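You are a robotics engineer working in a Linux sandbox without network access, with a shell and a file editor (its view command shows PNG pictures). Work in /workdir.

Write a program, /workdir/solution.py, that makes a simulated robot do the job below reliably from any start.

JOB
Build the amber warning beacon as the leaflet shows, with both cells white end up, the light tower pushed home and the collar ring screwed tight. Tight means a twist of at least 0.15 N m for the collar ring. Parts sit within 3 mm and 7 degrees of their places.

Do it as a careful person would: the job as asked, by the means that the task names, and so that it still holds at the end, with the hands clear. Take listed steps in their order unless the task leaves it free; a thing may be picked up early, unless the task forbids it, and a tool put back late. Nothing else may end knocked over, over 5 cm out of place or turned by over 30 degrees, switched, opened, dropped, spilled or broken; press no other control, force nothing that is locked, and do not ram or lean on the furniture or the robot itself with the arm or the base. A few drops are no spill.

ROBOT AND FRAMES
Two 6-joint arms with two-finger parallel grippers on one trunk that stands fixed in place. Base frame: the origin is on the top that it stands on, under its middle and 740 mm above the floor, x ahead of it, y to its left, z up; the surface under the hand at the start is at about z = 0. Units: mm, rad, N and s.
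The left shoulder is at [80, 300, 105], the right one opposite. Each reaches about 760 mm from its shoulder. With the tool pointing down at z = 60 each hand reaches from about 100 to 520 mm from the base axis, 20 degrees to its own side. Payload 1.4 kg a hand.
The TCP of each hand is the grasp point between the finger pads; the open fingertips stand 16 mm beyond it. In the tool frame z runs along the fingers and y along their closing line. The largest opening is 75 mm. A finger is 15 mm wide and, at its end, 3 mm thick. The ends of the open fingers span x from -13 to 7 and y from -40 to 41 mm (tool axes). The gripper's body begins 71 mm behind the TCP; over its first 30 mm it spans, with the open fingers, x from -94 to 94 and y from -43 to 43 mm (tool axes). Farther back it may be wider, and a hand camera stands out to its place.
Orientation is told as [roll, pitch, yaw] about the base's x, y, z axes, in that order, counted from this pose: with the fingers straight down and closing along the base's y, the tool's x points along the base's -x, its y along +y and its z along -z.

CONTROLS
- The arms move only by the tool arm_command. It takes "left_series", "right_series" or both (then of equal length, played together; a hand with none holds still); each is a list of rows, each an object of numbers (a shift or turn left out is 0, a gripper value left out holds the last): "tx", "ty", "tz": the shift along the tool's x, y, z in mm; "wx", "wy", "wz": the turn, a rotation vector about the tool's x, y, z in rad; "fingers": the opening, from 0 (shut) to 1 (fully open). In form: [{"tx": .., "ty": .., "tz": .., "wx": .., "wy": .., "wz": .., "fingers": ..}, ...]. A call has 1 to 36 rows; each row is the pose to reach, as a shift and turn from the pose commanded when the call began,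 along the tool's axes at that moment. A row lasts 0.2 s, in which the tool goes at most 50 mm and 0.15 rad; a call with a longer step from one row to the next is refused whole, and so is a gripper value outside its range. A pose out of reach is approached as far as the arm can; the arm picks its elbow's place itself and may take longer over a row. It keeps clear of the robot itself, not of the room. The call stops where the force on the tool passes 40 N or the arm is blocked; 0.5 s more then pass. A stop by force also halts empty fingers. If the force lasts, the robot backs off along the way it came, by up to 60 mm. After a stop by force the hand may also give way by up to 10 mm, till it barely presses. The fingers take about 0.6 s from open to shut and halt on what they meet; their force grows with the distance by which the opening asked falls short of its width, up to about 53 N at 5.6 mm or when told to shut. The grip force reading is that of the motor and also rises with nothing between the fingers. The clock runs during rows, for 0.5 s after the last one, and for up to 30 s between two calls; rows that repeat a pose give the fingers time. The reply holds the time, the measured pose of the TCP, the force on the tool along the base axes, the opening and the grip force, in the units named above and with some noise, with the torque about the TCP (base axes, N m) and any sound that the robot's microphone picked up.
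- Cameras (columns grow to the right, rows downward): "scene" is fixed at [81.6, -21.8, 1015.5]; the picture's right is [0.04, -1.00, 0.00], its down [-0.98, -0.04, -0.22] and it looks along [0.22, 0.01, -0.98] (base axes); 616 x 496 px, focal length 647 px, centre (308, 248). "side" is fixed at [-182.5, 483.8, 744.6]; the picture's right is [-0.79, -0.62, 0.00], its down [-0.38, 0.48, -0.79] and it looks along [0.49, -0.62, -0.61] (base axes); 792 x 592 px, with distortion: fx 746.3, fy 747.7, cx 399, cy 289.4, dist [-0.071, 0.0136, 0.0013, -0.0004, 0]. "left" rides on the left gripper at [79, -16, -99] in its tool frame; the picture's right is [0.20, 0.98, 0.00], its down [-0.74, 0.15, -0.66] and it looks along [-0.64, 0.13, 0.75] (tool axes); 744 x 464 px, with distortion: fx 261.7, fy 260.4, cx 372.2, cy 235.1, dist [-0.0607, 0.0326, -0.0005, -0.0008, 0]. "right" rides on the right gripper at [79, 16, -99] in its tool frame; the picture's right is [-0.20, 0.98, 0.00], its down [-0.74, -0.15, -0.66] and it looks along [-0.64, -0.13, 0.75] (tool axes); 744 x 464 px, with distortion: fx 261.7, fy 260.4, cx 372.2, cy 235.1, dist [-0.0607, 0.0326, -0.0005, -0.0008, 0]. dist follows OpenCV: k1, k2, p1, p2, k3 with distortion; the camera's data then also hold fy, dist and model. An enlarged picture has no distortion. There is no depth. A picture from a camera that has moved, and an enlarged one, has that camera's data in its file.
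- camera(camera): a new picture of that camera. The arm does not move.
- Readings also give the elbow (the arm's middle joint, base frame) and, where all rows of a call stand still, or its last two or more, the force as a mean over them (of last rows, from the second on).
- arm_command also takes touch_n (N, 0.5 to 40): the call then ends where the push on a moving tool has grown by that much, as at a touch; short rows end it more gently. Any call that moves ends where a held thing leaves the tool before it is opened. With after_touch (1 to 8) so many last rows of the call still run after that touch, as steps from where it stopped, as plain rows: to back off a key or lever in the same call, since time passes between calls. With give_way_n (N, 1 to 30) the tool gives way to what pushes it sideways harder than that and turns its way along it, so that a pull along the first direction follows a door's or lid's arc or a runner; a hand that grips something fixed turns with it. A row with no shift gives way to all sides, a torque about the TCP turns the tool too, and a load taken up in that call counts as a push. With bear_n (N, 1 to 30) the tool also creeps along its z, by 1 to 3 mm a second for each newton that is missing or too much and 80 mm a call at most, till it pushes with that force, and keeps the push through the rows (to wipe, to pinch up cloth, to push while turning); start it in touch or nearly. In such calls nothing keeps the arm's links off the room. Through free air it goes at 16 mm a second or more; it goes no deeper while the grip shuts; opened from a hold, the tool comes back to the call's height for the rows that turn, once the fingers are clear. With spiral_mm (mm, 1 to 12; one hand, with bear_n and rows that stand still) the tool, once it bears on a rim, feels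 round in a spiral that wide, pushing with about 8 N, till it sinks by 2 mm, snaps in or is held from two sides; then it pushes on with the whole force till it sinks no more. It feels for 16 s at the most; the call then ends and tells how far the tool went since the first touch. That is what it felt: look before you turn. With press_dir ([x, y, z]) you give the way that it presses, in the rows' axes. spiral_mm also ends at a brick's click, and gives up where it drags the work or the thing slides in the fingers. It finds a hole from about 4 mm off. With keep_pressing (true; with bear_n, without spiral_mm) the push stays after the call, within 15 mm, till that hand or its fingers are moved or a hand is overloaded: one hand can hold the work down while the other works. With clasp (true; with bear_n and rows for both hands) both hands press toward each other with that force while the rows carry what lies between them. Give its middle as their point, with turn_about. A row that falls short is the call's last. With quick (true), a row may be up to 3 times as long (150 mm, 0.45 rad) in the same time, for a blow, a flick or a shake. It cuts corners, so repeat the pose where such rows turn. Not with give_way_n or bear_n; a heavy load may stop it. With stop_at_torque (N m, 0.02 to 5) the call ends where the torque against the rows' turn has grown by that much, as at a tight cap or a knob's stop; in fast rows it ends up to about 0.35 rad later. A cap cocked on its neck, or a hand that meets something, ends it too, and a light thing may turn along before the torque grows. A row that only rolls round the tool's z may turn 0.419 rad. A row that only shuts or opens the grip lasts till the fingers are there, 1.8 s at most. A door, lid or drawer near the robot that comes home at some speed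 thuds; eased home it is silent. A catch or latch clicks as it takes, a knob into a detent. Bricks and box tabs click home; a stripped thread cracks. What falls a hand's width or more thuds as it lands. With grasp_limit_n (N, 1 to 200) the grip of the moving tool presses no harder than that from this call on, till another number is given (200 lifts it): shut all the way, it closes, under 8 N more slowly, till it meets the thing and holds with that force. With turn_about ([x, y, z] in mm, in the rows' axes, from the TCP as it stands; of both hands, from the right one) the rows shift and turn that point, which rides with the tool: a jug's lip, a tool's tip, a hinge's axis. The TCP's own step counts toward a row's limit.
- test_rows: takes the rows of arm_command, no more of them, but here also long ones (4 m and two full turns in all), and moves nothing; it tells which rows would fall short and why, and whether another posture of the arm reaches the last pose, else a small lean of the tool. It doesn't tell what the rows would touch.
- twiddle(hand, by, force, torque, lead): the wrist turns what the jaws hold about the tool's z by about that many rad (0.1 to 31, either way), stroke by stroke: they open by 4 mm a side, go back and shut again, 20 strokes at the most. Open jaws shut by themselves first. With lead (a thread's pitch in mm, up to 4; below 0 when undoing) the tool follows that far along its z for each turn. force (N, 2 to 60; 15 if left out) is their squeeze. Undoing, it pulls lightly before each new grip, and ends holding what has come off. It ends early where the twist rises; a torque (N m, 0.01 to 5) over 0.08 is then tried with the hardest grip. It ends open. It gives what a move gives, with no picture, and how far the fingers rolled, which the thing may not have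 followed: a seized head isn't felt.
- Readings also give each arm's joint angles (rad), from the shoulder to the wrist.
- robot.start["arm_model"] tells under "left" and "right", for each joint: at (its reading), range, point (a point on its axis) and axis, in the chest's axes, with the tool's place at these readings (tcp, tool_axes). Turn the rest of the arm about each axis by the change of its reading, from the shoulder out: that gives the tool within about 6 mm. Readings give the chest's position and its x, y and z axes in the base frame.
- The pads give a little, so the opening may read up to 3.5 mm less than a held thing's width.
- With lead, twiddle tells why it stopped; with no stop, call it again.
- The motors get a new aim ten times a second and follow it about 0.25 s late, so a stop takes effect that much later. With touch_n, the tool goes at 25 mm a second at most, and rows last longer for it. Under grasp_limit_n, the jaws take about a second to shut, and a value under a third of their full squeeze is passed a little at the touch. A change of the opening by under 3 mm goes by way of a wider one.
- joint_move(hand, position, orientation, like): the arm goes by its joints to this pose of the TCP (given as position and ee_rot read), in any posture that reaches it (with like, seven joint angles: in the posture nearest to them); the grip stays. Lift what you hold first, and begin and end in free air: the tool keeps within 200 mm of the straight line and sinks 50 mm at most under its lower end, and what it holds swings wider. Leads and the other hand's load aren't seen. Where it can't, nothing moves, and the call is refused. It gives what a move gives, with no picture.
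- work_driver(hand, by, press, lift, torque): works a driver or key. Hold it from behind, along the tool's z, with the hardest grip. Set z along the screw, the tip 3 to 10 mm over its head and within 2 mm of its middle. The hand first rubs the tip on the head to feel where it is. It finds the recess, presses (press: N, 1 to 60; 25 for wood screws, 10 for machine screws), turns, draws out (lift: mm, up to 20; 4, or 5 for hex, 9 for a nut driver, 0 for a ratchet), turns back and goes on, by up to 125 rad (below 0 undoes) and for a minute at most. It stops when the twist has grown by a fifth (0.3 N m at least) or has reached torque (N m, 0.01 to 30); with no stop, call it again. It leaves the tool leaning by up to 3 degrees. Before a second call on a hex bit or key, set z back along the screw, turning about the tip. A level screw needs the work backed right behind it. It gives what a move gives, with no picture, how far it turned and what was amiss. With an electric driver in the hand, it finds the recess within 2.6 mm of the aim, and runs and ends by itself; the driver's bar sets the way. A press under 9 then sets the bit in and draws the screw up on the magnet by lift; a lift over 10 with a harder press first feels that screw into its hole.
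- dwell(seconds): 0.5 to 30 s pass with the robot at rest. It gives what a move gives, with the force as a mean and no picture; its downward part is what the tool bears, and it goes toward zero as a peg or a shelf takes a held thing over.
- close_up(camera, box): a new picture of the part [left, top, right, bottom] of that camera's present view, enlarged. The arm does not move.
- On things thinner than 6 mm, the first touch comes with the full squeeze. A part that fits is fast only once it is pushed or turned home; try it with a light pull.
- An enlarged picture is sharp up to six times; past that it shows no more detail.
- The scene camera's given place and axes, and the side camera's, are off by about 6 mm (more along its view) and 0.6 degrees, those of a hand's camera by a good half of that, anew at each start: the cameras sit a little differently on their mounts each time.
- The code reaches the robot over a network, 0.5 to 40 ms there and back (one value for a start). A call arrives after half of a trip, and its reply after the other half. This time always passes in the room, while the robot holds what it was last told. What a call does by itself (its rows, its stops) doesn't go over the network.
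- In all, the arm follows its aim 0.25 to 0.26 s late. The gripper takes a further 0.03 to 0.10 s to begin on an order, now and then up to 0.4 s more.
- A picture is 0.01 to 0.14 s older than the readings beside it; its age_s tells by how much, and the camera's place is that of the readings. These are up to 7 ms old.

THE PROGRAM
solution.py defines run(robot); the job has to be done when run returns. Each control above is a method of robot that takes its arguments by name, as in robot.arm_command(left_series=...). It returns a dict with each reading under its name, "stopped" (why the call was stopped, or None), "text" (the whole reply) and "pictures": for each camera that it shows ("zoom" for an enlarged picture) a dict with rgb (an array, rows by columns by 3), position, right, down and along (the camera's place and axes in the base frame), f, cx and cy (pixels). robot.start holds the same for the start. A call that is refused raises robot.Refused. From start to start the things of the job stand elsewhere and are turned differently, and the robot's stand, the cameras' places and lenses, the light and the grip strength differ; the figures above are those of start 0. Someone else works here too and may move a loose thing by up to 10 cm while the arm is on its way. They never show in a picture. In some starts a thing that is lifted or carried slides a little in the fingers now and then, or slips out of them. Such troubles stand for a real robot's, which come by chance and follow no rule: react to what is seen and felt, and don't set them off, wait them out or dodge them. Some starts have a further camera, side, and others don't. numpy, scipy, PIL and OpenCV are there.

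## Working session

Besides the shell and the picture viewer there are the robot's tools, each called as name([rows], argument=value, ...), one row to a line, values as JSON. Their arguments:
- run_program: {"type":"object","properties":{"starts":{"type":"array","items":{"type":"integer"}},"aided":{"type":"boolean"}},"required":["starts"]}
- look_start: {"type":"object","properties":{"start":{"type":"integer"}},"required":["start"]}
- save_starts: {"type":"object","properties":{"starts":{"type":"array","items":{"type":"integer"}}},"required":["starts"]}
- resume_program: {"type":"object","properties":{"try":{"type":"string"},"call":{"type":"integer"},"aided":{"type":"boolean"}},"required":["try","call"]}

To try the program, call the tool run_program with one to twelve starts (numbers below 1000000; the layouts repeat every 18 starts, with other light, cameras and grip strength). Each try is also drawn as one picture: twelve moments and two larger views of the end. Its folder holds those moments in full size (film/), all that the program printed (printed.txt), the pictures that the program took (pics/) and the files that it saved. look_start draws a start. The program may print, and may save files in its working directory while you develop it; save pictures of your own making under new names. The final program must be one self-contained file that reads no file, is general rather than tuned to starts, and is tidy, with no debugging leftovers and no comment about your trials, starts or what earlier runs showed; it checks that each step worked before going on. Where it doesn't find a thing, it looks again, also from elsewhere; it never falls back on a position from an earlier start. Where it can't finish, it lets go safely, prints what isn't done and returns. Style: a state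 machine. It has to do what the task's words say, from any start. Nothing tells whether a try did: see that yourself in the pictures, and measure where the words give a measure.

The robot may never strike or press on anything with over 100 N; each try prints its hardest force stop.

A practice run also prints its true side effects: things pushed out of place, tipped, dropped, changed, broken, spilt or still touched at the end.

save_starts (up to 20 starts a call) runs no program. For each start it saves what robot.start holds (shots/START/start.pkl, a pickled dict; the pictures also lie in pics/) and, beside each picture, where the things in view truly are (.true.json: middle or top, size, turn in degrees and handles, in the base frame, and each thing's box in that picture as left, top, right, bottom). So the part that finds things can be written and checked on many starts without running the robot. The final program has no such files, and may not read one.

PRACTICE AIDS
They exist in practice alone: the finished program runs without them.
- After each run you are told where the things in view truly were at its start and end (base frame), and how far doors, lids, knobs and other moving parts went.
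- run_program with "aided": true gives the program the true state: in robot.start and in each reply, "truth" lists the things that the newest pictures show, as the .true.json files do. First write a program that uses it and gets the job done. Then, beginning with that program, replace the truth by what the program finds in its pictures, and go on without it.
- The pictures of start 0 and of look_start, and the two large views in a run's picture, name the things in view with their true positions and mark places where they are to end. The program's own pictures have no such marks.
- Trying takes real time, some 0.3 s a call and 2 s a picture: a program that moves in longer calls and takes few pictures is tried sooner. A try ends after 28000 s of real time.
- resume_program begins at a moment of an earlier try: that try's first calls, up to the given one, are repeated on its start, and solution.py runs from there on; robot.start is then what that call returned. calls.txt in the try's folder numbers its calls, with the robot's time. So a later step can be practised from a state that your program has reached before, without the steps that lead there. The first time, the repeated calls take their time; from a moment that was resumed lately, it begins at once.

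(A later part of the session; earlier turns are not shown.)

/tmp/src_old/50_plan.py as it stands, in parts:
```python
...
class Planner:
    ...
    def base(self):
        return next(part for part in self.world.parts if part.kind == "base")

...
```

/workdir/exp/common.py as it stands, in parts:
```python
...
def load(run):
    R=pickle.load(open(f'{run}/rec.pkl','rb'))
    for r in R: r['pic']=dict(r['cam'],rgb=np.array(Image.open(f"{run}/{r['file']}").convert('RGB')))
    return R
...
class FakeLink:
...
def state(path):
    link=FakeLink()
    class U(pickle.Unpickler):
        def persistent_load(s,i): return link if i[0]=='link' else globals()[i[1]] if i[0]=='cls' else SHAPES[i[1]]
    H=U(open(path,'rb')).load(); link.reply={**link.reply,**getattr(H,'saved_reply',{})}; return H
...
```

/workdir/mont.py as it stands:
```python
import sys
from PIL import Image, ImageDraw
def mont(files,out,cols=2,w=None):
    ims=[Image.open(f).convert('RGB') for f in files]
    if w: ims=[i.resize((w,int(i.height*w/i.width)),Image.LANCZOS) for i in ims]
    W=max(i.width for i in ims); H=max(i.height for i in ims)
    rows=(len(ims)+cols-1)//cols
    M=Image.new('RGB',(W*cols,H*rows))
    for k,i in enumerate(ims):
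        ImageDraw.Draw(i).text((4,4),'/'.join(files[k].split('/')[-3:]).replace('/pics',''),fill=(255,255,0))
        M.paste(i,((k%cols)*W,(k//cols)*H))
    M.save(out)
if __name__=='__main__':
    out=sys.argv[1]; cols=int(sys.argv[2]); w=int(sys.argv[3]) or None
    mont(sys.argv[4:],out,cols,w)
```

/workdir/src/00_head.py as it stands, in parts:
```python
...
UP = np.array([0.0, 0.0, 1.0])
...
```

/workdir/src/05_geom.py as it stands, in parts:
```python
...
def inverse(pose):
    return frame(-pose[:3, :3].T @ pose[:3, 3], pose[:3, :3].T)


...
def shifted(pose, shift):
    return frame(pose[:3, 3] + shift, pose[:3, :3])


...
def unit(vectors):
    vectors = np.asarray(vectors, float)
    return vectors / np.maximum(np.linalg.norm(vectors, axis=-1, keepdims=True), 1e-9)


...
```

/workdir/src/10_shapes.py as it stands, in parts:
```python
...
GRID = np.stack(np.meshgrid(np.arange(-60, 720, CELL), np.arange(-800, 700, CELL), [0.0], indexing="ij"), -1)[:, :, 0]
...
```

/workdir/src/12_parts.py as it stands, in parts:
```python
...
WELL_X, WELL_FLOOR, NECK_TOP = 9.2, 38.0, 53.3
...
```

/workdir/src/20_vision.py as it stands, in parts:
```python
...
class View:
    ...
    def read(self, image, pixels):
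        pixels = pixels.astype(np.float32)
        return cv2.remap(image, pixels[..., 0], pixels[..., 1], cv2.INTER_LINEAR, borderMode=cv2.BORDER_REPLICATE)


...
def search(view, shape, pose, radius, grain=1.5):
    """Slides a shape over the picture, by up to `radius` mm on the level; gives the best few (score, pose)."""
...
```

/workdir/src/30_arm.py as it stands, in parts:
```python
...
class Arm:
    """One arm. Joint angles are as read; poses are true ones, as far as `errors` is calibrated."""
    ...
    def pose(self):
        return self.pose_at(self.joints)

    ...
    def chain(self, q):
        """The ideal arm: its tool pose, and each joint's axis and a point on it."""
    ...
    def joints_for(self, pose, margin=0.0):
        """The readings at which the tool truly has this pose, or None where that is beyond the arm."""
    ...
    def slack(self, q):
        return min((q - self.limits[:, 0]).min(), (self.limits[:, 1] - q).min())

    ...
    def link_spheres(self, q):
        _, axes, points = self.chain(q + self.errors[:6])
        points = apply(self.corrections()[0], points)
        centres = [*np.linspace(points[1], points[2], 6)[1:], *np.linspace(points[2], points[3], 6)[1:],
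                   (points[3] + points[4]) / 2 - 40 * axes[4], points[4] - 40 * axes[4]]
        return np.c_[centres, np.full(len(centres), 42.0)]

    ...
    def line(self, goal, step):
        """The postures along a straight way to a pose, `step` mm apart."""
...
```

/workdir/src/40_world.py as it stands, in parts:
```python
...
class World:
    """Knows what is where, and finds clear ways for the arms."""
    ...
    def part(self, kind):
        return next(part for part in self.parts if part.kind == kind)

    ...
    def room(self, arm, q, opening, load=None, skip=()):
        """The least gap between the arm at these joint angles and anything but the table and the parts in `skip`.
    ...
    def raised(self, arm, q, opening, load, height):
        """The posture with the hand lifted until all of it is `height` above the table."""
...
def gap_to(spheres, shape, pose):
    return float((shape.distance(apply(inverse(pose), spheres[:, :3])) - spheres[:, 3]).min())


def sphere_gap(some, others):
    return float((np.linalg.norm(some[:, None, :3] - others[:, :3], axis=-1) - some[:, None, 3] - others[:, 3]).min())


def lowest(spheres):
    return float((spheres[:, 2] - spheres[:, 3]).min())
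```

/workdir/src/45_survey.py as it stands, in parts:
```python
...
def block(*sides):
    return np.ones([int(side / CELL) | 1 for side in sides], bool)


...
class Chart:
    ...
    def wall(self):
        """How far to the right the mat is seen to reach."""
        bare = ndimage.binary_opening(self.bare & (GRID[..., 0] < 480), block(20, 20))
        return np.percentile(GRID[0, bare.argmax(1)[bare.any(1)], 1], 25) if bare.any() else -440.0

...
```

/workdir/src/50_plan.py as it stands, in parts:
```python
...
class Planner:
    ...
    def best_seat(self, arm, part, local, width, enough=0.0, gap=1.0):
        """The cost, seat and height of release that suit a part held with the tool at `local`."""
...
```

```bash
cd /workdir && cat > exp/a7.py <<'E'
exec(open('/workdir/exp/common.py').read())
import re
out=pickle.load(open('runs/034_start0/out.pkl','rb')); link=FakeLink(0); arms=[Arm(link,'right'),Arm(link,'left')]; arm=arms[0]; W=World(arms)
print(arm.limits.round(2).T, arm.foot)
for sw,z,pitch,yaw,poses,t in out:
    m=re.search(r'fall short: row ([0-9, ]+)',t); bad={int(x) for x in m.group(1).split(',') if x.strip()} if m else set()
    ok=[i for i in range(35) if i+1 not in bad]
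    if not ok or ok[-1]==34: continue
    i=ok[-1]; q0=arm.joints_for(poses[i]); q1=arm.joints_for(poses[i+1])
    if q1 is None or q0 is None or yaw==45: continue
    P=arm.chain(q1)[2]; r=np.hypot(*(P[:,:2]-arm.foot[:2]).T)
    print('z%3d p%3d y%3d r%3.0f'%(z,pitch,yaw,np.hypot(*(poses[i+1][:2,3]-arm.foot[:2]))),'q',q1[1:].round(2),'slack %.2f'%arm.slack(q1),'J4 (%.0f %.0f) J5 (%.0f %.0f)'%(r[3],P[3,2],r[4],P[4,2]),'room %.0f'%W.room(arm,q1,75))
E
python exp/a7.py
```

```text
[[-2.58 -1.54  0.03 -1.54 -1.54 -2.06]
 [ 3.02  2.06  3.05  1.54  1.54  2.06]] [  60.1 -300.   104.9]
z 10 p 20 y  0 r120 q [ 0.07  2.36  1.05 -0.    0.  ] slack 0.48 J4 (243 221) J5 (218 151) room 2
z 10 p 20 y 90 r100 q [-0.19  2.53  1.13 -0.09 -1.31] slack 0.40 J4 (187 236) J5 (163 166) room 9
z 10 p 20 y-90 r100 q [-0.19  2.53  1.13  0.09  1.31] slack 0.40 J4 (187 236) J5 (163 166) room 9
z 10 p  0 y  0 r160 q [-0.15  2.44  0.85 -0.    0.  ] slack 0.61 J4 (204 250) J5 (204 176) room 6
z 10 p  0 y 90 r110 q [-0.57  2.69  1.02 -0.   -1.19] slack 0.36 J4 (118 250) J5 (118 176) room -4
z 10 p  0 y-90 r120 q [-0.51  2.67  0.99 -0.    1.22] slack 0.39 J4 (128 250) J5 (128 176) room 6
z 10 p-15 y  0 r190 q [-0.31  2.54  0.65 -0.    0.  ] slack 0.51 J4 (170 253) J5 (189 182) room 11
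z 10 p-15 y 90 r110 q [-0.9   2.82  1.01  0.14 -1.01] slack 0.24 J4 (64 243) J5 (80 171) room -24
z 10 p-15 y-90 r120 q [-0.85  2.81  0.95 -0.13  1.07] slack 0.25 J4 (72 243) J5 (89 171) room -14
z 10 p-30 y  0 r190 q [-0.61  2.75  0.48 -0.    0.  ] slack 0.31 J4 (108 240) J5 (145 176) room -6
z 10 p-30 y 90 r140 q [-1.06  2.92  0.86  0.31 -0.98] slack 0.13 J4 (41 221) J5 (72 154) room -12
z 10 p-30 y-90 r140 q [-1.06  2.92  0.86 -0.31  0.98] slack 0.13 J4 (41 221) J5 (72 154) room -12
z 10 p-45 y  0 r180 q [-1.06  2.96  0.45 -0.    0.  ] slack 0.09 J4 (41 211) J5 (94 159) room -24
z 50 p 20 y  0 r100 q [-0.09  2.34  1.24 -0.    0.  ] slack 0.29 J4 (223 261) J5 (198 191) room -5
z 50 p 20 y 90 r100 q [-0.27  2.42  1.33 -0.09 -1.31] slack 0.20 J4 (187 276) J5 (163 206) room 9
z 50 p 20 y-90 r100 q [-0.27  2.42  1.33  0.09  1.31] slack 0.20 J4 (187 276) J5 (163 206) room 9
z 50 p  0 y  0 r140 q [-0.31  2.38  1.06 -0.    0.  ] slack 0.47 J4 (184 290) J5 (184 216) room -3
z 50 p  0 y 90 r120 q [-0.57  2.53  1.18 -0.   -1.22] slack 0.35 J4 (128 290) J5 (128 216) room 6
z 50 p  0 y-90 r120 q [-0.57  2.53  1.18 -0.    1.22] slack 0.35 J4 (128 290) J5 (128 216) room 6
z 50 p-15 y  0 r180 q [-0.41  2.44  0.86 -0.    0.  ] slack 0.62 J4 (160 293) J5 (179 222) room 1
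z 50 p-15 y 90 r140 q [-0.77  2.63  1.04  0.11 -1.16] slack 0.43 J4 (89 282) J5 (106 211) room 6
z 50 p-15 y-90 r140 q [-0.77  2.63  1.04 -0.11  1.16] slack 0.43 J4 (89 282) J5 (106 211) room 6
z 50 p-30 y  0 r200 q [-0.61  2.58  0.64 -0.    0.  ] slack 0.47 J4 (118 280) J5 (155 216) room 4
z 50 p-30 y 90 r140 q [-1.06  2.76  1.01  0.31 -0.98] slack 0.29 J4 (41 261) J5 (72 194) room -9
z 50 p-30 y-90 r140 q [-1.06  2.76  1.01 -0.31  0.98] slack 0.29 J4 (41 261) J5 (72 194) room -9
z 50 p-45 y  0 r200 q [-0.92  2.79  0.49 -0.    0.  ] slack 0.27 J4 (61 251) J5 (114 199) room -5
z 50 p-45 y 90 r160 q [-1.25  2.9   0.88  0.53 -0.94] slack 0.15 J4 (19 228) J5 (61 168) room -15
z 50 p-45 y-90 r160 q [-1.25  2.9   0.88 -0.53  0.94] slack 0.15 J4 (19 228) J5 (61 168) room -15
z 50 p-60 y  0 r190 q [-1.41  2.98  0.53 -0.    0.  ] slack 0.08 J4 (4 208) J5 (68 171) room -13
z 90 p 20 y  0 r 80 q [-0.23  2.29  1.44 -0.    0.  ] slack 0.10 J4 (203 301) J5 (178 231) room -10
z 90 p 20 y 90 r100 q [-0.31  2.28  1.51 -0.09 -1.31] slack 0.03 J4 (187 316) J5 (163 246) room 9
z 90 p 20 y-90 r100 q [-0.31  2.28  1.51  0.09  1.31] slack 0.03 J4 (187 316) J5 (163 246) room 9
z 90 p  0 y  0 r110 q [-0.46  2.32  1.29 -0.    0.  ] slack 0.25 J4 (154 330) J5 (154 256) room -2
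z 90 p  0 y 90 r110 q [-0.62  2.39  1.37 -0.   -1.19] slack 0.16 J4 (118 330) J5 (118 256) room 3
z 90 p  0 y-90 r110 q [-0.62  2.39  1.37 -0.    1.19] slack 0.16 J4 (118 330) J5 (118 256) room 3
z 90 p-15 y  0 r150 q [-0.57  2.35  1.09 -0.    0.  ] slack 0.44 J4 (130 333) J5 (149 262) room -1
z 90 p-15 y 90 r130 q [-0.8   2.48  1.23  0.12 -1.12] slack 0.30 J4 (80 323) J5 (97 251) room 4
z 90 p-15 y-90 r130 q [-0.8   2.48  1.23 -0.12  1.12] slack 0.30 J4 (80 323) J5 (97 251) room 4
z 90 p-30 y  0 r190 q [-0.67  2.45  0.84 -0.    0.  ] slack 0.61 J4 (108 320) J5 (145 256) room -6
z 90 p-30 y 90 r140 q [-1.02  2.6   1.13  0.31 -0.98] slack 0.40 J4 (41 301) J5 (72 234) room -9
z 90 p-30 y-90 r150 q [-0.98  2.6   1.08 -0.28  1.05] slack 0.46 J4 (48 301) J5 (80 234) room 1
z 90 p-45 y  0 r210 q [-0.86  2.62  0.6  -0.    0.  ] slack 0.44 J4 (71 291) J5 (124 239) room 5
z 90 p-45 y 90 r140 q [-1.18  2.71  1.18  0.68 -0.63] slack 0.34 J4 (19 275) J5 (49 208) room -19
z 90 p-45 y-90 r150 q [-1.2   2.73  1.07 -0.61  0.81] slack 0.33 J4 (17 271) J5 (55 208) room -9
z 90 p-60 y  0 r210 q [-1.18  2.82  0.46 -0.    0.  ] slack 0.23 J4 (24 248) J5 (88 211) room 6
z 90 p-60 y 90 r170 q [-1.38  2.89  0.9   0.84 -0.87] slack 0.16 J4 (2 229) J5 (51 173) room -9
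z 90 p-60 y-90 r170 q [-1.38  2.89  0.9  -0.84  0.87] slack 0.16 J4 (2 229) J5 (51 173) room -9
z130 p-15 y  0 r 80 q [-0.83  2.27  1.44 -0.    0.  ] slack 0.10 J4 (60 373) J5 (79 302) room -8
z130 p-15 y 90 r100 q [-0.86  2.32  1.47  0.16 -0.93] slack 0.07 J4 (57 363) J5 (72 291) room 1
z130 p-15 y-90 r100 q [-0.86  2.32  1.47 -0.16  0.93] slack 0.07 J4 (57 363) J5 (72 291) room 1
z130 p-30 y  0 r140 q [-0.86  2.34  1.14 -0.    0.  ] slack 0.39 J4 (58 360) J5 (95 296) room -1
z130 p-30 y 90 r110 q [-1.    2.42  1.44  0.44 -0.61] slack 0.10 J4 (30 345) J5 (52 274) room -3
z130 p-30 y-90 r110 q [-1.    2.42  1.44 -0.44  0.61] slack 0.10 J4 (30 345) J5 (52 274) room -3
z130 p-45 y  0 r200 q [-0.88  2.46  0.78 -0.    0.  ] slack 0.59 J4 (61 331) J5 (114 279) room -5
z130 p-45 y 90 r130 q [-1.06  2.53  1.41  0.75 -0.38] slack 0.12 J4 (26 319) J5 (46 248) room -7
z130 p-45 y-90 r130 q [-1.06  2.53  1.41 -0.75  0.38] slack 0.12 J4 (26 319) J5 (46 248) room -7
z130 p-60 y  0 r210 q [-1.13  2.66  0.56 -0.    0.  ] slack 0.40 J4 (24 288) J5 (88 251) room 6
z130 p-60 y-90 r150 q [-1.11  2.67  1.35 -1.03  0.27] slack 0.18 J4 (27 285) J5 (44 213) room -12
z130 p-75 y  0 r200 q [-1.53  2.85  0.51 -0.    0.  ] slack 0.01 J4 (21 235) J5 (51 216) room 4
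```

```bash
cd /workdir && cat > exp/a8.py <<'E'
exec(open('/workdir/exp/common.py').read())
def report(run,name):
    R=pickle.load(open(f'runs/{run}/rec.pkl','rb')); r=next(x for x in R if x['name'].startswith(name))
    n=max(k for k in (int(f.split('_')[-1][:-4]) for f in glob.glob(f'runs/{run}/state_*')) if k<=int(name)); J=state(f'runs/{run}/state_{n}.pkl'); W=J.world; arm=W.arms[0]; q=r['q']
    hand,links=W.hand(arm,q,r['opening']),arm.link_spheres(q); body=np.vstack([hand,links])
    print(run,name,'q',q,'true',q+arm.errors[:6],'tool',r['tool'][:3,3],'z axis',r['tool'][:3,2],'lowest',lowest(hand[hand[:,3]>0]))
    print(' self',sphere_gap(hand[hand[:,3]>0],links[:4])+8, 'links',links[:,:3].round().tolist())
    for t in W.fixtures+W.obstacles+W.parts: 
        g=gap_to(hand,t.shape,t.pose),gap_to(links[2:],t.shape,t.pose)
        if min(g)<40: print('  ',getattr(t,'kind',type(t.shape.solids[0]).__name__),t.pose[:3,3].round(),np.round(g,1))
report('033_start116','310'); report('033_start115','174')
E
python exp/a8.py; grep -h 'leant\|would meet' runs/033_start109/log.txt runs/033_start116/log.txt | cut -c1-20,60-250 | head; grep -l leant runs/*/log.txt
```

```text
033_start116 310 q [ 1.11  0.38  2.45  1.37  1.11 -0.49] true [ 1.08  0.4   2.45  1.39  1.07 -0.44] tool [ 248.74 -253.51  102.28] z axis [ 0.58 -0.79 -0.2 ] lowest 22.32925328021686
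 self 40.87904001343931 links [[79.0, -241.0, 150.0], [87.0, -222.0, 199.0], [96.0, -204.0, 247.0], [105.0, -186.0, 296.0], [114.0, -167.0, 345.0], [127.0, -145.0, 301.0], [140.0, -123.0, 258.0], [153.0, -101.0, 215.0], [166.0, -78.0, 171.0], [178.0, -56.0, 128.0], [172.0, -69.0, 75.0], [156.0, -98.0, 58.0]]
   base [ 256. -263.    0.] [  7.5 120.3]
   cell [ 264. -257.   38.] [ 16.9 140.6]
   cell [ 249. -268.   38.] [ 16.9 140.6]
   board [ 256. -263.   66.] [  7.5 127.6]
   tower [ 240. -132.   28.] [11.4 10. ]
   collar [147. -20.  -0.] [33.   7.9]
   holder [286.  -7.   0.] [49.5 30.2]
033_start115 174 q [-0.22 -0.46  2.45  0.77 -0.09 -0.21] true [-0.21 -0.45  2.44  0.8  -0.09 -0.19] tool [ 256.67 -341.09   55.01] z axis [ 0.36  0.01 -0.93] lowest 103.26733680963787
 self 29.030550801250882 links [[58.0, -305.0, 146.0], [35.0, -300.0, 193.0], [12.0, -295.0, 241.0], [-11.0, -290.0, 288.0], [-34.0, -285.0, 335.0], [15.0, -296.0, 327.0], [63.0, -307.0, 319.0], [112.0, -317.0, 310.0], [161.0, -328.0, 302.0], [209.0, -338.0, 294.0], [259.0, -349.0, 273.0], [272.0, -352.0, 238.0]]
   Tube [  60. -300.    0.] [11.3 58.6]
   tower [ 276. -343.    7.] [ 24.3 183.4]
   lens [ 202. -274.   -0.] [ 30.6 134.3]
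   collar [ 290. -278.   -0.] [ 22.8 176.9]
[121 194s]    arm r , -0.02] w 30.5 0.1  right hand out of reach, approached as far as the arm can: row 2 (row 2: the arm would meet the robot's body; short by 5.0 mm and 0.0 rad)
[244 429s]    arm r 0.03] w 33.3 0.0  right hand out of reach, approached as far as the arm can: row 2 (row 2: the arm would meet the robot's body; short by 4.0 mm and 0.0 rad)
[246 431s]    arm r .0] w 33.3 0.1  right hand out of reach, approached as far as the arm can: row 2 (row 2: the arm would meet the robot's body; short by 3.0 mm and 0.0 rad)
[247 432s]    arm r 0.01] w 33.3 0.0  right hand out of reach, approached as far as the arm can: row 2 (row 2: the arm would meet the robot's body; short by 3.0 mm and 0.0 rad)
[249 434s]    arm r 2] w 33.3 0.0  right hand out of reach, approached as far as the arm can: row 2 (row 2: the arm would meet the robot's body; short by 3.0 mm and 0.0 rad)
[311 509s]    arm r 0.04] w 12.2 31.3  the right forearm leant on something, up to 9 N
[312 510s]    arm r 0.01] w 12.2 31.2  the right forearm leant on something, up to 12 N
[313 511s]    arm r .07] w 12.2 31.7  the right forearm leant on something, up to 11 N
[314 512s]    arm r -0.01] w 12.2 31.4  the right forearm leant on something, up to 13 N
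[315 514s]    arm r 03] w 12.2 31.1  the right forearm leant on something, up to 16 N
runs/009_start0/log.txt
runs/033_start111/log.txt
runs/033_start116/log.txt
```

```bash
cd /workdir && awk -F'[][ ]' '$2>=158 && $2<=166' runs/033_start115/log.txt | cut -c1-400 | grep -v 'STATE' | tail -9; grep leant runs/033_start111/log.txt | cut -c1-200 | head -3; python - <<'E'
import json,glob
for f in sorted(glob.glob('/workdir/runs/033_start114/pics/*.png'))[:8]: print(f)
E
python mont.py pics/m1.png 3 600 runs/033_start114/pics/000_right.png $(ls runs/033_start114/pics/00[12]*.png | head -2) | tail -1
```

```text
[158 238s]    arm r 18  F [1.0, 0.4, 0.4] T [-0.03, 0.01, 0.0] w 28.8 0.0  right hand out of reach, approached as far as the arm can: row 18 (row 18: the arm would meet the robot's body; short by 6.0 mm and 0.0 rad)
[159 238s] look tower q 0.99 n 82 moved [ 0.49  0.7  -0.4 ] [ 0.2 -0.3  0.3] sd [1.7 1.6 1.6] -> [ 276.8 -342.     6.2] yaw -90.6 tilt 90.3
[160 240s]    arm r 1  F [0.9, 0.2, -0.3] T [-0.03, 0.01, 0.03] w 28.8 0.1  
[161 240s]    arm r 1  F [1.3, -0.3, 0.4] T [-0.01, 0.02, 0.02] w 28.8 0.1  
[162 241s]    arm r 1  F [-0.7, 0.4, 0.2] T [-0.02, 0.03, 0.0] w 28.8 0.0  
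[163 242s]    arm r 1  F [0.5, -0.2, -0.2] T [-0.01, 0.03, -0.04] w 28.8 0.1  
[164 242s]    arm r 1  F [0.4, -0.6, -0.3] T [0.01, 0.02, 0.01] w 28.8 0.1  
[165 243s]    arm r 1  F [-0.3, 0.2, 0.7] T [0.0, 0.02, 0.02] w 28.8 0.1  
[166 244s]    arm r 3  F [1.3, -0.6, 0.3] T [0.0, 0.0, -0.02] w 28.8 0.0  right hand out of reach, approached as far as the arm can: row 1 (row 1: the arm would meet the robot's body; short by 3.0 mm and 0.0 rad)
[207 298s]    arm r 7  F [0.1, 0.0, -0.8] T [0.02, -0.05, -0.03] w 17.3 0.1  the right forearm leant on something, up to 9 N
[210 301s]    arm r 1  F [0.1, 0.8, -1.3] T [0.02, -0.06, -0.02] w 17.3 0.0  the right forearm leant on something, up to 8 N
/workdir/runs/033_start114/pics/000_left.png
/workdir/runs/033_start114/pics/000_right.png
/workdir/runs/033_start114/pics/000_scene.png
/workdir/runs/033_start114/pics/000_side.png
/workdir/runs/033_start114/pics/001_zoom.png
/workdir/runs/033_start114/pics/002_zoom.png
/workdir/runs/033_start114/pics/003_scene.png
/workdir/runs/033_start114/pics/004_zoom.png
```

View /workdir/pics/m1.png

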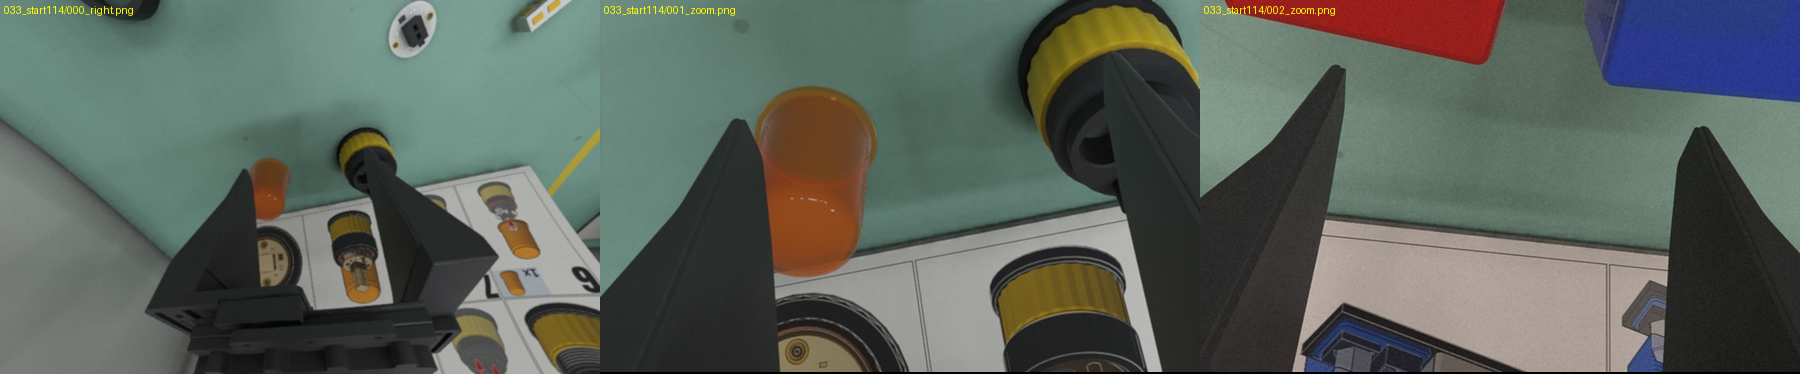

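```bash
cd /workdir && sed -i 's/^report.*$/report("033_start111","208")/' exp/a8.py && python exp/a8.py; cat > exp/a9.py <<'E'
exec(open('/workdir/exp/common.py').read())
J=state('runs/033_start112/state_113.pkl'); W=J.world; arm=W.arms[0]; q=arm.joints; part=arm.held; load=(part.shape,part.local)
cost,seat,rel=J.planner.best_seat(arm,part,inverse(part.local),arm.opening,gap=.4); g=arm.joints_for(shifted(W.base.pose@seat,UP*20)@inverse(part.local))
print(q,g,arm.pose[:3,3])
def why(q):
    hand,links=W.hand(arm,q,arm.opening,load),arm.link_spheres(q); out=[('self',round(sphere_gap(hand[hand[:,3]>0],links[:4])+8))]
    for i,t in enumerate(W.fixtures+W.obstacles+W.parts):
        if t is part: continue
        a,b=gap_to(hand,t.shape,t.pose)-t.margin,gap_to(links,t.shape,t.pose)-t.margin
        if min(a,b)<30 and i not in(1,): out.append((getattr(t,'kind',type(t.shape.solids[0]).__name__+str(i)),round(a),round(b)))
    return q.round(2),round(lowest(hand)),round(W.room(arm,q,arm.opening,load)),out
print(why(q)); print(why(g))
for h in (50,85,110): print(why(W.raised(arm,q,arm.opening,load,h)))
a,b=[W.raised(arm,x,arm.opening,load,85) for x in (q,g)]
for x in np.linspace(a,b,6): print(why(x))
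E
python exp/a9.py; cat src/45_survey.py | sed -n 1,110p
```

```text
033_start111 208 q [ 0.81 -0.53  2.43  0.3   0.69  0.46] true [ 0.82 -0.52  2.44  0.24  0.69  0.39] tool [ 312.83 -150.09  160.85] z axis [ 0.91  0.04 -0.42] lowest 106.23429578262676
 self 155.1512510214779 links [[41.0, -308.0, 152.0], [23.0, -327.0, 198.0], [4.0, -346.0, 244.0], [-14.0, -365.0, 290.0], [-32.0, -384.0, 335.0], [2.0, -347.0, 330.0], [36.0, -310.0, 325.0], [70.0, -273.0, 320.0], [104.0, -237.0, 315.0], [139.0, -200.0, 309.0], [175.0, -161.0, 322.0], [196.0, -139.0, 302.0]]
   Box [0. 0. 0.] [253.8  26.3]
[-0.92 -0.32  2.44  1.06  0.07 -1.64] [-0.19  0.    1.9   1.27  0.06 -1.01] [ 135.03 -472.     38.89]
(array([-0.92, -0.32,  2.44,  1.06,  0.07, -1.64]), 18, 12, [('self', 94), ('Relief5', 12, 108)])
(array([-0.19,  0.  ,  1.9 ,  1.27,  0.06, -1.01]), 86, 12, [('self', 143), ('base', 12, 155), ('cell', 21, 164), ('cell', 21, 164)])
(array([-0.92, -0.36,  2.31,  1.22,  0.07, -1.64]), 54, 12, [('self', 94), ('Relief5', 12, 144)])
(array([-0.92, -0.37,  2.18,  1.37,  0.07, -1.64]), 90, 36, [('self', 101)])
(array([-0.92, -0.36,  2.07,  1.47,  0.07, -1.64]), 117, 63, [('self', 110)])
(array([-0.92, -0.37,  2.18,  1.37,  0.07, -1.64]), 90, 36, [('self', 101)])
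(array([-0.77, -0.29,  2.12,  1.35,  0.06, -1.51]), 92, 39, [('self', 116)])
(array([-0.63, -0.22,  2.07,  1.33,  0.06, -1.39]), 93, 65, [('self', 128)])
(array([-0.48, -0.15,  2.01,  1.31,  0.06, -1.26]), 92, 44, [('self', 137)])
(array([-0.34, -0.07,  1.96,  1.29,  0.06, -1.14]), 90, 16, [('self', 147), ('base', 16, 159), ('cell', 25, 168), ('cell', 25, 168)])
(array([-0.19,  0.  ,  1.9 ,  1.27,  0.06, -1.01]), 86, 12, [('self', 143), ('base', 12, 155), ('cell', 21, 164), ('cell', 21, 164)])
# ---------------------------------------------------------------- finding things on the table

TILE_SCALE, TILE_BORDER, PATCH = 1.8, 45.0, 48.0
SURE, LIKELY = 0.33, 0.14
LOOKOUTS = ((50, 260), (0, 170), (95, 190), (-35, 190))
# Large things are sought first, so that less of the table is left to search for the small ones.
SEARCH_ORDER = {"seal": 25, "base": 30, "collar": 29, "lens": 25, "board": 18, "cell": 9, "tower": 11}
POLE = np.array([(-0.12 * z, 0, z, 50 if z < 120 else 30) for z in range(0, 500, 25)])
WORK_AREA = (GRID[..., 0] > 0) & (GRID[..., 0] < 580) & (GRID[..., 1] < 400)


def surfaces(view):
    """Marks the pixels that show the green mat, and those that show something pale. The brightest things in a
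    fixed camera's view are white, which tells its colour cast."""
    logs = np.log(cv2.GaussianBlur(view.rgb, (0, 0), 0.7) + 4)
    darkest = logs.min(-1)
    logs -= np.median(logs[darkest >= np.percentile(darkest, 96)], 0)
    green, blue, light = logs @ [-0.75, 1, -0.25], logs @ [0, -1, 1], logs.mean(-1)
    likely = (green >= np.percentile(green, 88)) & (light >= np.percentile(light, 15))
    green, light = green / np.median(green[likely]), light - np.median(light[likely])
    mat = (green > 0.5) & (light > -0.8) & (blue < 0.15)
    return mat, ~mat & (light > -0.5) & (green > -0.3) & (np.ptp(logs, axis=-1) < 0.25)


def shadow_of(view, spheres):
    """Marks the pixels that these spheres cover."""
    image = np.zeros(view.size[::-1], np.uint8)
    for centre, radius in zip(spheres[:, :3], spheres[:, 3]):
        if apply(inverse(view.pose), centre)[2] > 2 * radius:
            cv2.circle(image, view.project(centre).astype(int).tolist(), int(radius * view.scale(centre)) + 1, 1, -1)
    return image > 0


def on_grid(view, mask):
    """A mask of pixels as it falls on the table's grid."""
    pixels = view.project(GRID)
    return (view.read(mask.astype(np.float32), pixels) > 0.5) & view.holds(pixels, 1)


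def block(*sides):
    return np.ones([int(side / CELL) | 1 for side in sides], bool)


def covered_by(view, part, spare):
    """Marks the cells that a part covers in a view, with `spare` mm around them."""
    image = np.zeros(view.size[::-1], np.uint8)
    points = np.vstack([part.points, part.points * [1, 1, 0]])
    cv2.fillConvexPoly(image, cv2.convexHull(view.project(points).astype(np.int32)), 1)
    return ndimage.binary_dilation(on_grid(view, image), block(2 * spare, 2 * spare))


def patches(marked):
    """The middles of the squares of the work area in which cells are marked."""
    marked = ndimage.binary_fill_holes(ndimage.binary_opening(marked, np.ones((2, 2)))) & WORK_AREA
    squares = np.unique(np.floor(GRID[marked] / PATCH), axis=0)
    return (squares + [0.5, 0.5, 0]) * PATCH


def tiles(view, places):
    """Boxes in a view whose enlarged pictures show all of these places, each with the places that it serves."""
    pixels, scales = view.project(places + 15 * UP), np.array([view.scale(place) for place in places])
    waiting = view.holds(pixels) & (scales > TILE_SCALE / 6)
    while waiting.any():
        scale = np.median(scales[waiting])
        size, border = view.size * np.clip(scale / TILE_SCALE, 1 / 5.9, 1), TILE_BORDER * scale
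        corners = np.array(list(itertools.product(*pixels[waiting].T))) - border
        offsets = pixels - corners[:, None]
        served = ((offsets > border - 1) & (offsets < np.maximum(size - border, border + 1))).all(-1) & waiting
        served = served[served.sum(1).argmax()]
        corner = np.clip((pixels[served].min(0) + pixels[served].max(0) - size) / 2, 0, view.size - size)
        yield [*corner, *(corner + size)], places[served]
        waiting &= ~served


def posed(shape, posture, place, yaw):
    """The pose of a thing that rests in a posture with its middle over a place."""
    return upright(place, yaw) @ shifted(posture, -middle_of(shape, posture))


def detect(view, shape, posture, places, radius, step=30 * DEG):
    """The best fits of a thing in one posture within `radius` of these places, as (merit, pose)."""
    period = 2 * np.pi if tilt_of(posture) > 1 else shape.period
    yaws, spread, found = np.arange(0, max(period, step / 2), step), ROUGH * [0.3, 0.3, 3, 1, 1, 0.2], []
    for place in places:
        tries = [peak for yaw in yaws for peak in search(view, shape, posed(shape, posture, place, yaw), radius, 2.0)]
        found += sorted(tries, key=first, reverse=True)[:3]
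    for score, pose in sorted(found, key=first, reverse=True)[:10]:
        if score > 0.25:
            result = fit(view, shape, fit(view, shape, pose, spread, 2.5).pose, spread, 1.2)
            yield result.quality * search(view, shape, result.pose, 0, 1.1)[0][0], levelled(pose, result.pose)


def levelled(resting, seen):
    """A resting pose, shifted and turned on the level to where a thing was seen."""
    return nudged(resting, twist_to(resting, seen) * [1, 1, 0, 0, 0, 1])


class Chart:
    """What the fixed cameras have shown of each cell of the table: bare mat, something pale, or anything else."""

    def __init__(self, arms):
        self.arms = arms
        self.bare, self.pale, self.seen, self.explained = np.zeros((4, *GRID.shape[:2]), bool)

    def enter(self, view):
        """Enters a camera's whole view; gives the cells that the robot does not hide in it, and the bare ones."""
        feet = [[*arm.foot[:2], z, 50] for arm in self.arms for z in (30, 70, 110)]
        robot = np.vstack([POLE, feet, *(arm.outline(arm.joints) + [0, 0, 0, 16] for arm in self.arms)])
        clear = on_grid(view, ~shadow_of(view, robot))
        for arm in self.arms:
```

```bash
cd /workdir && sed -n 110,237p src/45_survey.py; ls runs/033_start111/film | tr '\n' ' '; python mont.py pics/m1.png 2 800 runs/033_start111/pics/000_side.png $(ls runs/033_start111/film/* | sed -n 10p) | tail -1
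```

```text
        for arm in self.arms:
            clear &= FOOT_PLATE.distance(GRID - arm.foot * [1, 1, 0]) > 16
        bare, pale = (on_grid(view, mask) & clear for mask in surfaces(view))
        self.bare, self.pale, self.seen = self.bare | bare, self.pale | pale, self.seen | clear
        return clear, bare

    def beyond(self):
        """Marks the cells behind the line along which the mat ends in pale paper or wall."""
        x, y = GRID[:, 0, 0], GRID[0, :, 1]
        bare = ndimage.binary_opening(self.bare, block(8, 8))

        def share(mask, start, length):
            return np.mean([np.roll(mask, -k, 0) for k in range(int(start / CELL), int((start + length) / CELL))], 0)

        ends = (share(bare, -12, 12) > 0.6) & (share(bare, 0, 90) == 0) & (share(self.pale, 0, 20) > 0.3)
        ends &= ((x > 300) & (x < x[-1] - 90))[:, None]
        known = ends.any(0) | bare[x > x[-1] - 110].any(0)
        known &= ndimage.uniform_filter1d(known.astype(float), 15) > 0.4
        if not known.any():
            return GRID[..., 0] > np.max(x[bare.any(1)], initial=400)
        limits = np.where(ends.any(0), x[ends.argmax(0)], x[-1] - 90)[known]
        limits = ndimage.median_filter(limits, 41, mode="nearest")
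        sides = np.clip(np.searchsorted(y[known], y) + [[-1], [0]], 0, len(limits) - 1)
        return GRID[..., 0] >= ndimage.minimum_filter1d(limits[sides].min(0), 7)

    def wall(self):
        """How far to the right the mat is seen to reach."""
        bare = ndimage.binary_opening(self.bare & (GRID[..., 0] < 480), block(20, 20))
        return np.percentile(GRID[0, bare.argmax(1)[bare.any(1)], 1], 25) if bare.any() else -440.0

    def clutter(self):
        """Marks the cells that are covered by something other than the things of the job."""
        return ndimage.binary_opening(self.seen & ~self.bare & ~self.explained & self.table(), block(12, 12))

    def table(self):
        return ~self.beyond() & (GRID[..., 1] > self.wall() + 20) & (GRID[..., 0] > 0)


class Survey:
    """Finds things anywhere on the table, and charts what else is there."""

    def __init__(self, link, world):
        self.link, self.world, self.chart = link, world, Chart(world.arms)
        self.cameras = [camera for camera in ("scene", "side") if camera in link.reply["pictures"]]
        self.refuted, self.finds, self.views = [], [], []

    def locate(self):
        """Looks for the lost things with the arm in one posture after another, until all are found. The first
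        round uses the camera overhead, the second one the others."""
        arm, self.finds, self.views = self.world.arms[0], [], []
        open_cells = WORK_AREA.copy()
        for number, lookout in enumerate([None, *LOOKOUTS, *LOOKOUTS]):
            if lookout and not self.go(arm, arm.lookout(*lookout)):
                continue
            late = number > len(LOOKOUTS)
            for camera in self.cameras:
                wide = View(self.link.camera(camera))
                clear, bare = self.chart.enter(wide)
                self.views.append(wide)
                if camera == "scene":
                    open_cells &= ~bare
                if (camera == "scene") != late:
                    self.scan(camera, wide, clear & ~bare, thorough=late)
            if late:
                self.scan(arm.side, View(self.link.camera(arm.side), arm.camera), open_cells, thorough=True)
            self.fence()
            if number and not self.lost():
                return
        self.assign(LIKELY)
        self.fence()

    def lost(self):
        return [part for part in self.world.parts if part.lost and part is not self.world.holder]

    def go(self, arm, q):
        load = arm.held and (arm.held.shape, arm.held.local)
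        if self.world.room(arm, q, arm.opening, load) < 10:
            return False
        self.world.travel(arm, q)
        return True

    def scan(self, camera, wide, marked, thorough):
        """Searches the marked cells in enlarged pictures of one camera."""
        marked = marked & self.chart.table()

        def unexplained():
            known = [part for part in self.world.parts if not (part.lost or thorough or part is self.world.holder)]
            return patches(marked & ~np.any([covered_by(wide, part, 6) for part in known] or [False], 0))

        if not self.lost():
            return
        zooms = [(View(self.link.close_up(camera, box), wide.pose), places) for box, places in tiles(wide, unexplained())]
        for kind in SEARCH_ORDER:
            for posture in POSTURES[kind][:None if thorough else 2]:
                if any(part.kind == kind for part in self.lost()):
                    left = unexplained().tolist()
                    for view, places in zooms:
                        places = [place for place in places if place.tolist() in left]
                        self.finds += [(merit, kind, pose, view)
                                       for merit, pose in detect(view, SHAPES[kind], posture, places, 0.72 * PATCH)]
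                    self.assign(SURE)

    def assign(self, least):
        """Takes the best finds for the lost things, unless something else is known to be there."""
        for merit, kind, pose, view in sorted(self.finds, key=first, reverse=True):
            part, place = next((part for part in self.lost() if part.kind == kind), None), middle_of(SHAPES[kind], pose)
            taken = [(other.middle, max(SEARCH_ORDER[kind], SEARCH_ORDER[other.kind]) + 14 * (other.kind == kind))
                     for other in self.world.parts if other.mark and not other.lost and other is not self.world.holder]
            taken += [(spot, 20) for refuted_kind, spot in self.refuted if refuted_kind == kind]
            if part and merit >= least and all(norm(place - spot) > gap for spot, gap in taken):
                part.rest(pose, ROUGH)
                if kind == "seal" and self.world.holder.lost:
                    self.find_holder(view, place)

    def find_holder(self, view, place):
        holder = self.world.holder
        merit, pose = max(detect(view, holder.shape, frame(), [place], 6, 4 * DEG), key=first, default=(0, None))
        if merit > LIKELY:
            holder.rest(pose, ROUGH * [1, 1, 1, 1, 1, 0.04])

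    def fence(self):
        """Tells the world what to keep away from: the leaflets, the wall, and other things on the table."""
        for view, part in itertools.product(self.views, self.world.parts):
            if not part.lost:
                self.chart.explained |= covered_by(view, part, 14)
        self.world.obstacles = [Obstacle([Relief(self.chart.beyond(), 270, 22 * DEG)], margin=8),
                                Obstacle([Box((-900, -2000, 0), (1500, self.chart.wall(), 1500))], margin=15),
                                Obstacle([Relief(self.chart.clutter(), 75 if self.lost() else 50)], margin=4)]
00_0s.png 01_33s.png 02_56s.png 03_95s.png 04_114s.png 05_138s.png 06_179s.png 07_212s.png 08_254s.png 09_301s.png 10_318s.png 11_377s.png 
```

View /workdir/pics/m1.png

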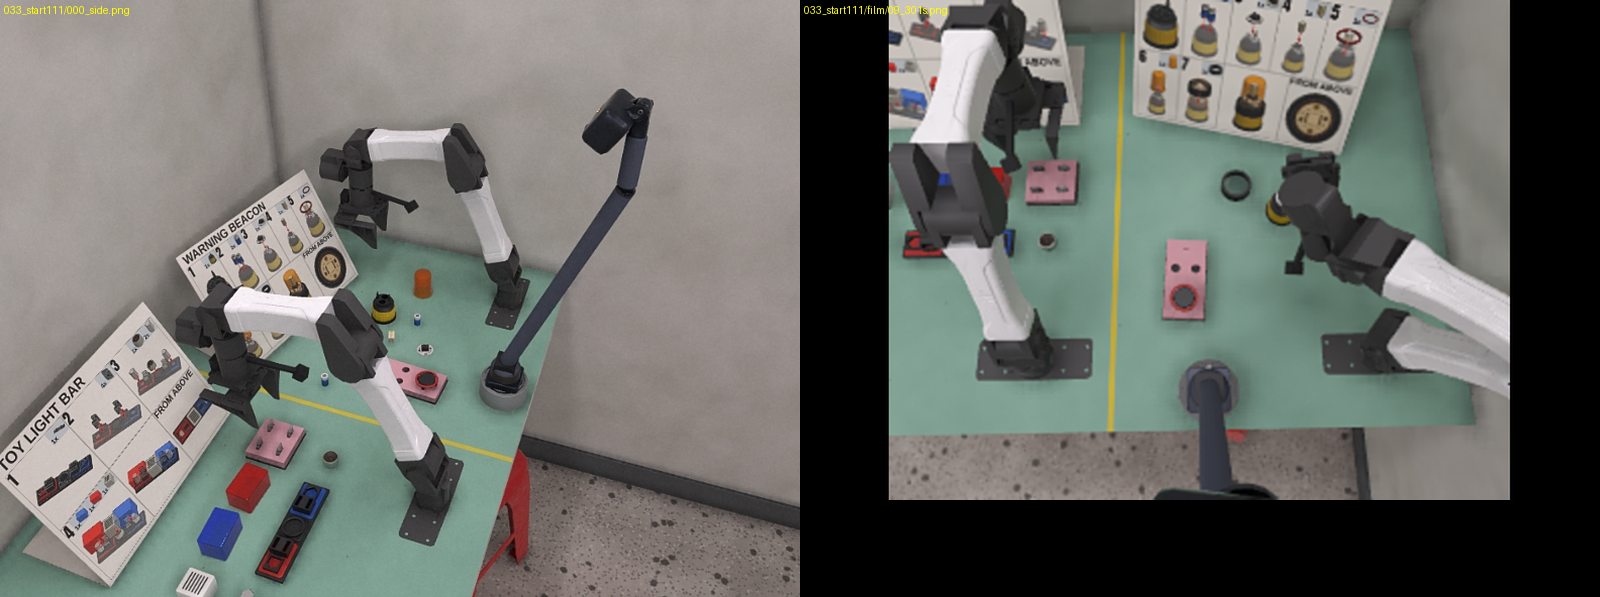

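```bash
cd /workdir && cat > exp/a10.py <<'E'
exec(open('/workdir/exp/common.py').read())
import re
for d in sorted(glob.glob('runs/%s_start*'%sys.argv[1])):
    R=pickle.load(open(d+'/rec.pkl','rb')); line=[]; last=None
    for r in R:
        if r['held']=='cell' and r['fits'][0]['kind']=='base':
            b=r['fits'][0]['pose']; c=r['fits'][1]['pose']; loc=(inverse(b)@c)[:3,3]; w=np.array([np.sign(loc[0])*WELL_X,0,WELL_FLOOR]); e=b[:3,:3]@(loc-w)
            ax=unit(r['tool'][:3,0]*[1,1,0]); ay=np.cross(UP,ax); n=int(r['name'][:3])
            if last and n-last>6: print(d[-3:],' '.join(line)); line=[]
            last=n; line.append('(%.1f %.1f|%.0f)'%(e@ax,e@ay,e[2]))
    print(d[-3:],' '.join(line))
E
python exp/a10.py 033; grep -h 'out of reach, app' runs/033*/log.txt runs/029*/log.txt | grep -v body | cut -c1-20,75-260 | head -5
```

```text
109 (1.9 0.9|28) (2.0 0.6|20) (1.9 0.5|20) (0.4 0.5|20) (0.6 0.4|20)
109 (1.7 -0.2|29) (0.9 -0.8|26) (-0.0 -1.5|21) (0.7 -0.3|18)
110 (0.3 -0.5|29) (0.4 -0.0|27) (-0.4 -0.1|21) (0.3 0.2|20)
110 (-1.8 -0.8|27) (0.4 0.2|27) (1.9 -0.5|21) (1.5 -0.0|21) (1.4 -0.0|21) (1.5 -0.3|19) (1.3 -0.2|19)
111 (1.8 -2.6|32) (1.3 0.5|28) (-0.7 0.6|22) (0.5 0.9|19) (0.5 0.8|19) (0.9 -0.4|19)
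111 (3.3 -1.1|30) (-0.8 -0.9|27) (-0.9 -0.2|18) (-0.2 -0.1|17) (0.0 -0.1|18) (0.7 -0.2|20)
112 (-2.1 -0.4|30) (0.3 -0.8|27) (0.8 -0.6|22)
112 (0.7 -1.2|31) (2.0 -0.7|27) (0.7 -0.6|23) (1.2 -0.3|21)
113 (2.3 -2.8|29) (1.2 0.3|26) (0.4 0.8|20) (1.0 0.8|18) (1.1 0.7|18) (1.1 0.7|18) (0.7 0.7|18) (0.5 -0.1|18)
113 (-0.9 -2.2|34) (-1.5 -1.2|33) (-1.3 -0.2|32) (-0.9 0.8|32) (-1.0 1.8|32) (0.4 3.3|32) (1.2 4.7|31) (1.3 7.1|30) (10.2 6.8|29) (12.4 -11.8|36) (10.4 -6.8|35)
114 (0.2 1.1|28) (0.1 0.1|20)
115 (-0.1 -2.7|32) (0.7 -0.2|28) (-0.1 0.5|21) (-0.1 0.6|21) (1.0 0.8|19) (1.0 0.8|19) (1.0 0.7|18) (0.6 -0.2|18)
115 (-3.7 -0.4|27) (0.6 -0.4|27) (1.0 -0.1|22) (0.8 0.1|20) (0.7 -0.2|18)
116 (0.5 -1.7|28) (0.2 -0.6|26) (-0.0 -0.4|20)
116 (4.2 2.6|32) (4.5 3.1|32) (4.6 6.3|30) (4.3 9.7|27) (4.4 10.2|26) (4.5 10.0|25) (4.1 10.0|24) (3.9 -6.5|30) (8.0 -2.0|31)
116 (1.6 1.6|24) (2.1 -0.8|23) (-0.4 0.8|27) (-0.2 0.7|21)
116 (2.0 0.7|28) (-0.2 0.4|21) (0.7 -0.8|20) (0.2 0.3|18) (0.2 0.9|18) (0.6 0.2|19)
[218 351s]    arm r 0  right hand out of reach, approached as far as the arm can: row 5 (row 5: joint 4 at its end (1 is at the shoulder); short by 10.0 mm and 0.0 rad)
[220 352s]    arm r 0.0  right hand out of reach, approached as far as the arm can: row 1 (row 1: joint 4 at its end (1 is at the shoulder); short by 36.0 mm and 0.122 rad)
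[221 352s]    arm r .1  right hand out of reach, approached as far as the arm can: row 1 (row 1: joint 4 at its end (1 is at the shoulder); short by 36.0 mm and 0.122 rad)
[222 353s]    arm r  right hand out of reach, approached as far as the arm can: row 1 (row 1: joint 4 at its end (1 is at the shoulder); short by 36.0 mm and 0.122 rad)
[223 354s]    arm r 0  right hand out of reach, approached as far as the arm can: row 1 (row 1: joint 4 at its end (1 is at the shoulder); short by 37.0 mm and 0.122 rad)
```

```bash
cd /workdir && cat > exp/a11.py <<'E'
exec(open('/workdir/exp/common.py').read())
ims=[]
for k in range(109,117):
    d=f'runs/033_start{k}'; n=max(int(f.split('_')[-1][:-4]) for f in glob.glob(d+'/state_*')); J=state(f'{d}/state_{n}.pkl'); c=J.survey.chart
    bare=ndimage.binary_opening(c.bare & (GRID[...,0]<480),block(20,20)); x=GRID[:,0,0]; y=GRID[0,bare.argmax(1),1]; ok=bare.any(1)
    print(k,'wall',c.wall(),[(int(x[i]),int(y[i])) for i in range(0,135,12) if ok[i]])
E
python exp/a11.py
```

```text
109 wall -492.0 [(-60, -492), (-12, -492), (36, -468), (84, -492), (132, -492), (180, -492), (228, -492), (276, -492), (324, -492), (372, -492), (420, -492), (468, -492)]
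110 wall -704.0 [(-60, -568), (-12, -704), (36, -700), (84, -700), (132, -704), (180, -704), (228, -704), (276, -700), (324, -700), (372, -700), (420, -700), (468, -700)]
111 wall -452.0 [(-60, -452), (-12, -452), (36, -452), (84, -452), (132, -380), (180, -432), (228, -432), (276, -452), (324, -452), (372, -452), (420, -456), (468, -452)]
112 wall -704.0 [(-12, -700), (36, -704), (84, -704), (132, -704), (180, -696), (228, -696), (276, -692), (324, -696), (372, -696), (420, -708), (468, -708)]
113 wall -492.0 [(-60, -488), (-12, -492), (36, -492), (84, -488), (132, -488), (180, -492), (228, -492), (276, -492), (324, -492), (372, -492), (420, -488), (468, -492)]
114 wall -600.0 [(-60, -600), (-12, -312), (36, -600), (84, -600), (132, -600), (180, -596), (228, -596), (276, -596), (324, -596), (372, -596), (420, -596), (468, -596)]
115 wall -504.0 [(-60, -500), (-12, -504), (36, -500), (84, -504), (132, -348), (180, -396), (228, -492), (276, -496), (324, -504), (372, -504), (420, -500), (468, -500)]
116 wall -492.0 [(-12, -492), (36, -492), (84, -460), (132, -340), (180, -492), (228, -492), (276, -492), (324, -492), (372, -492), (420, -460), (468, -492)]
```

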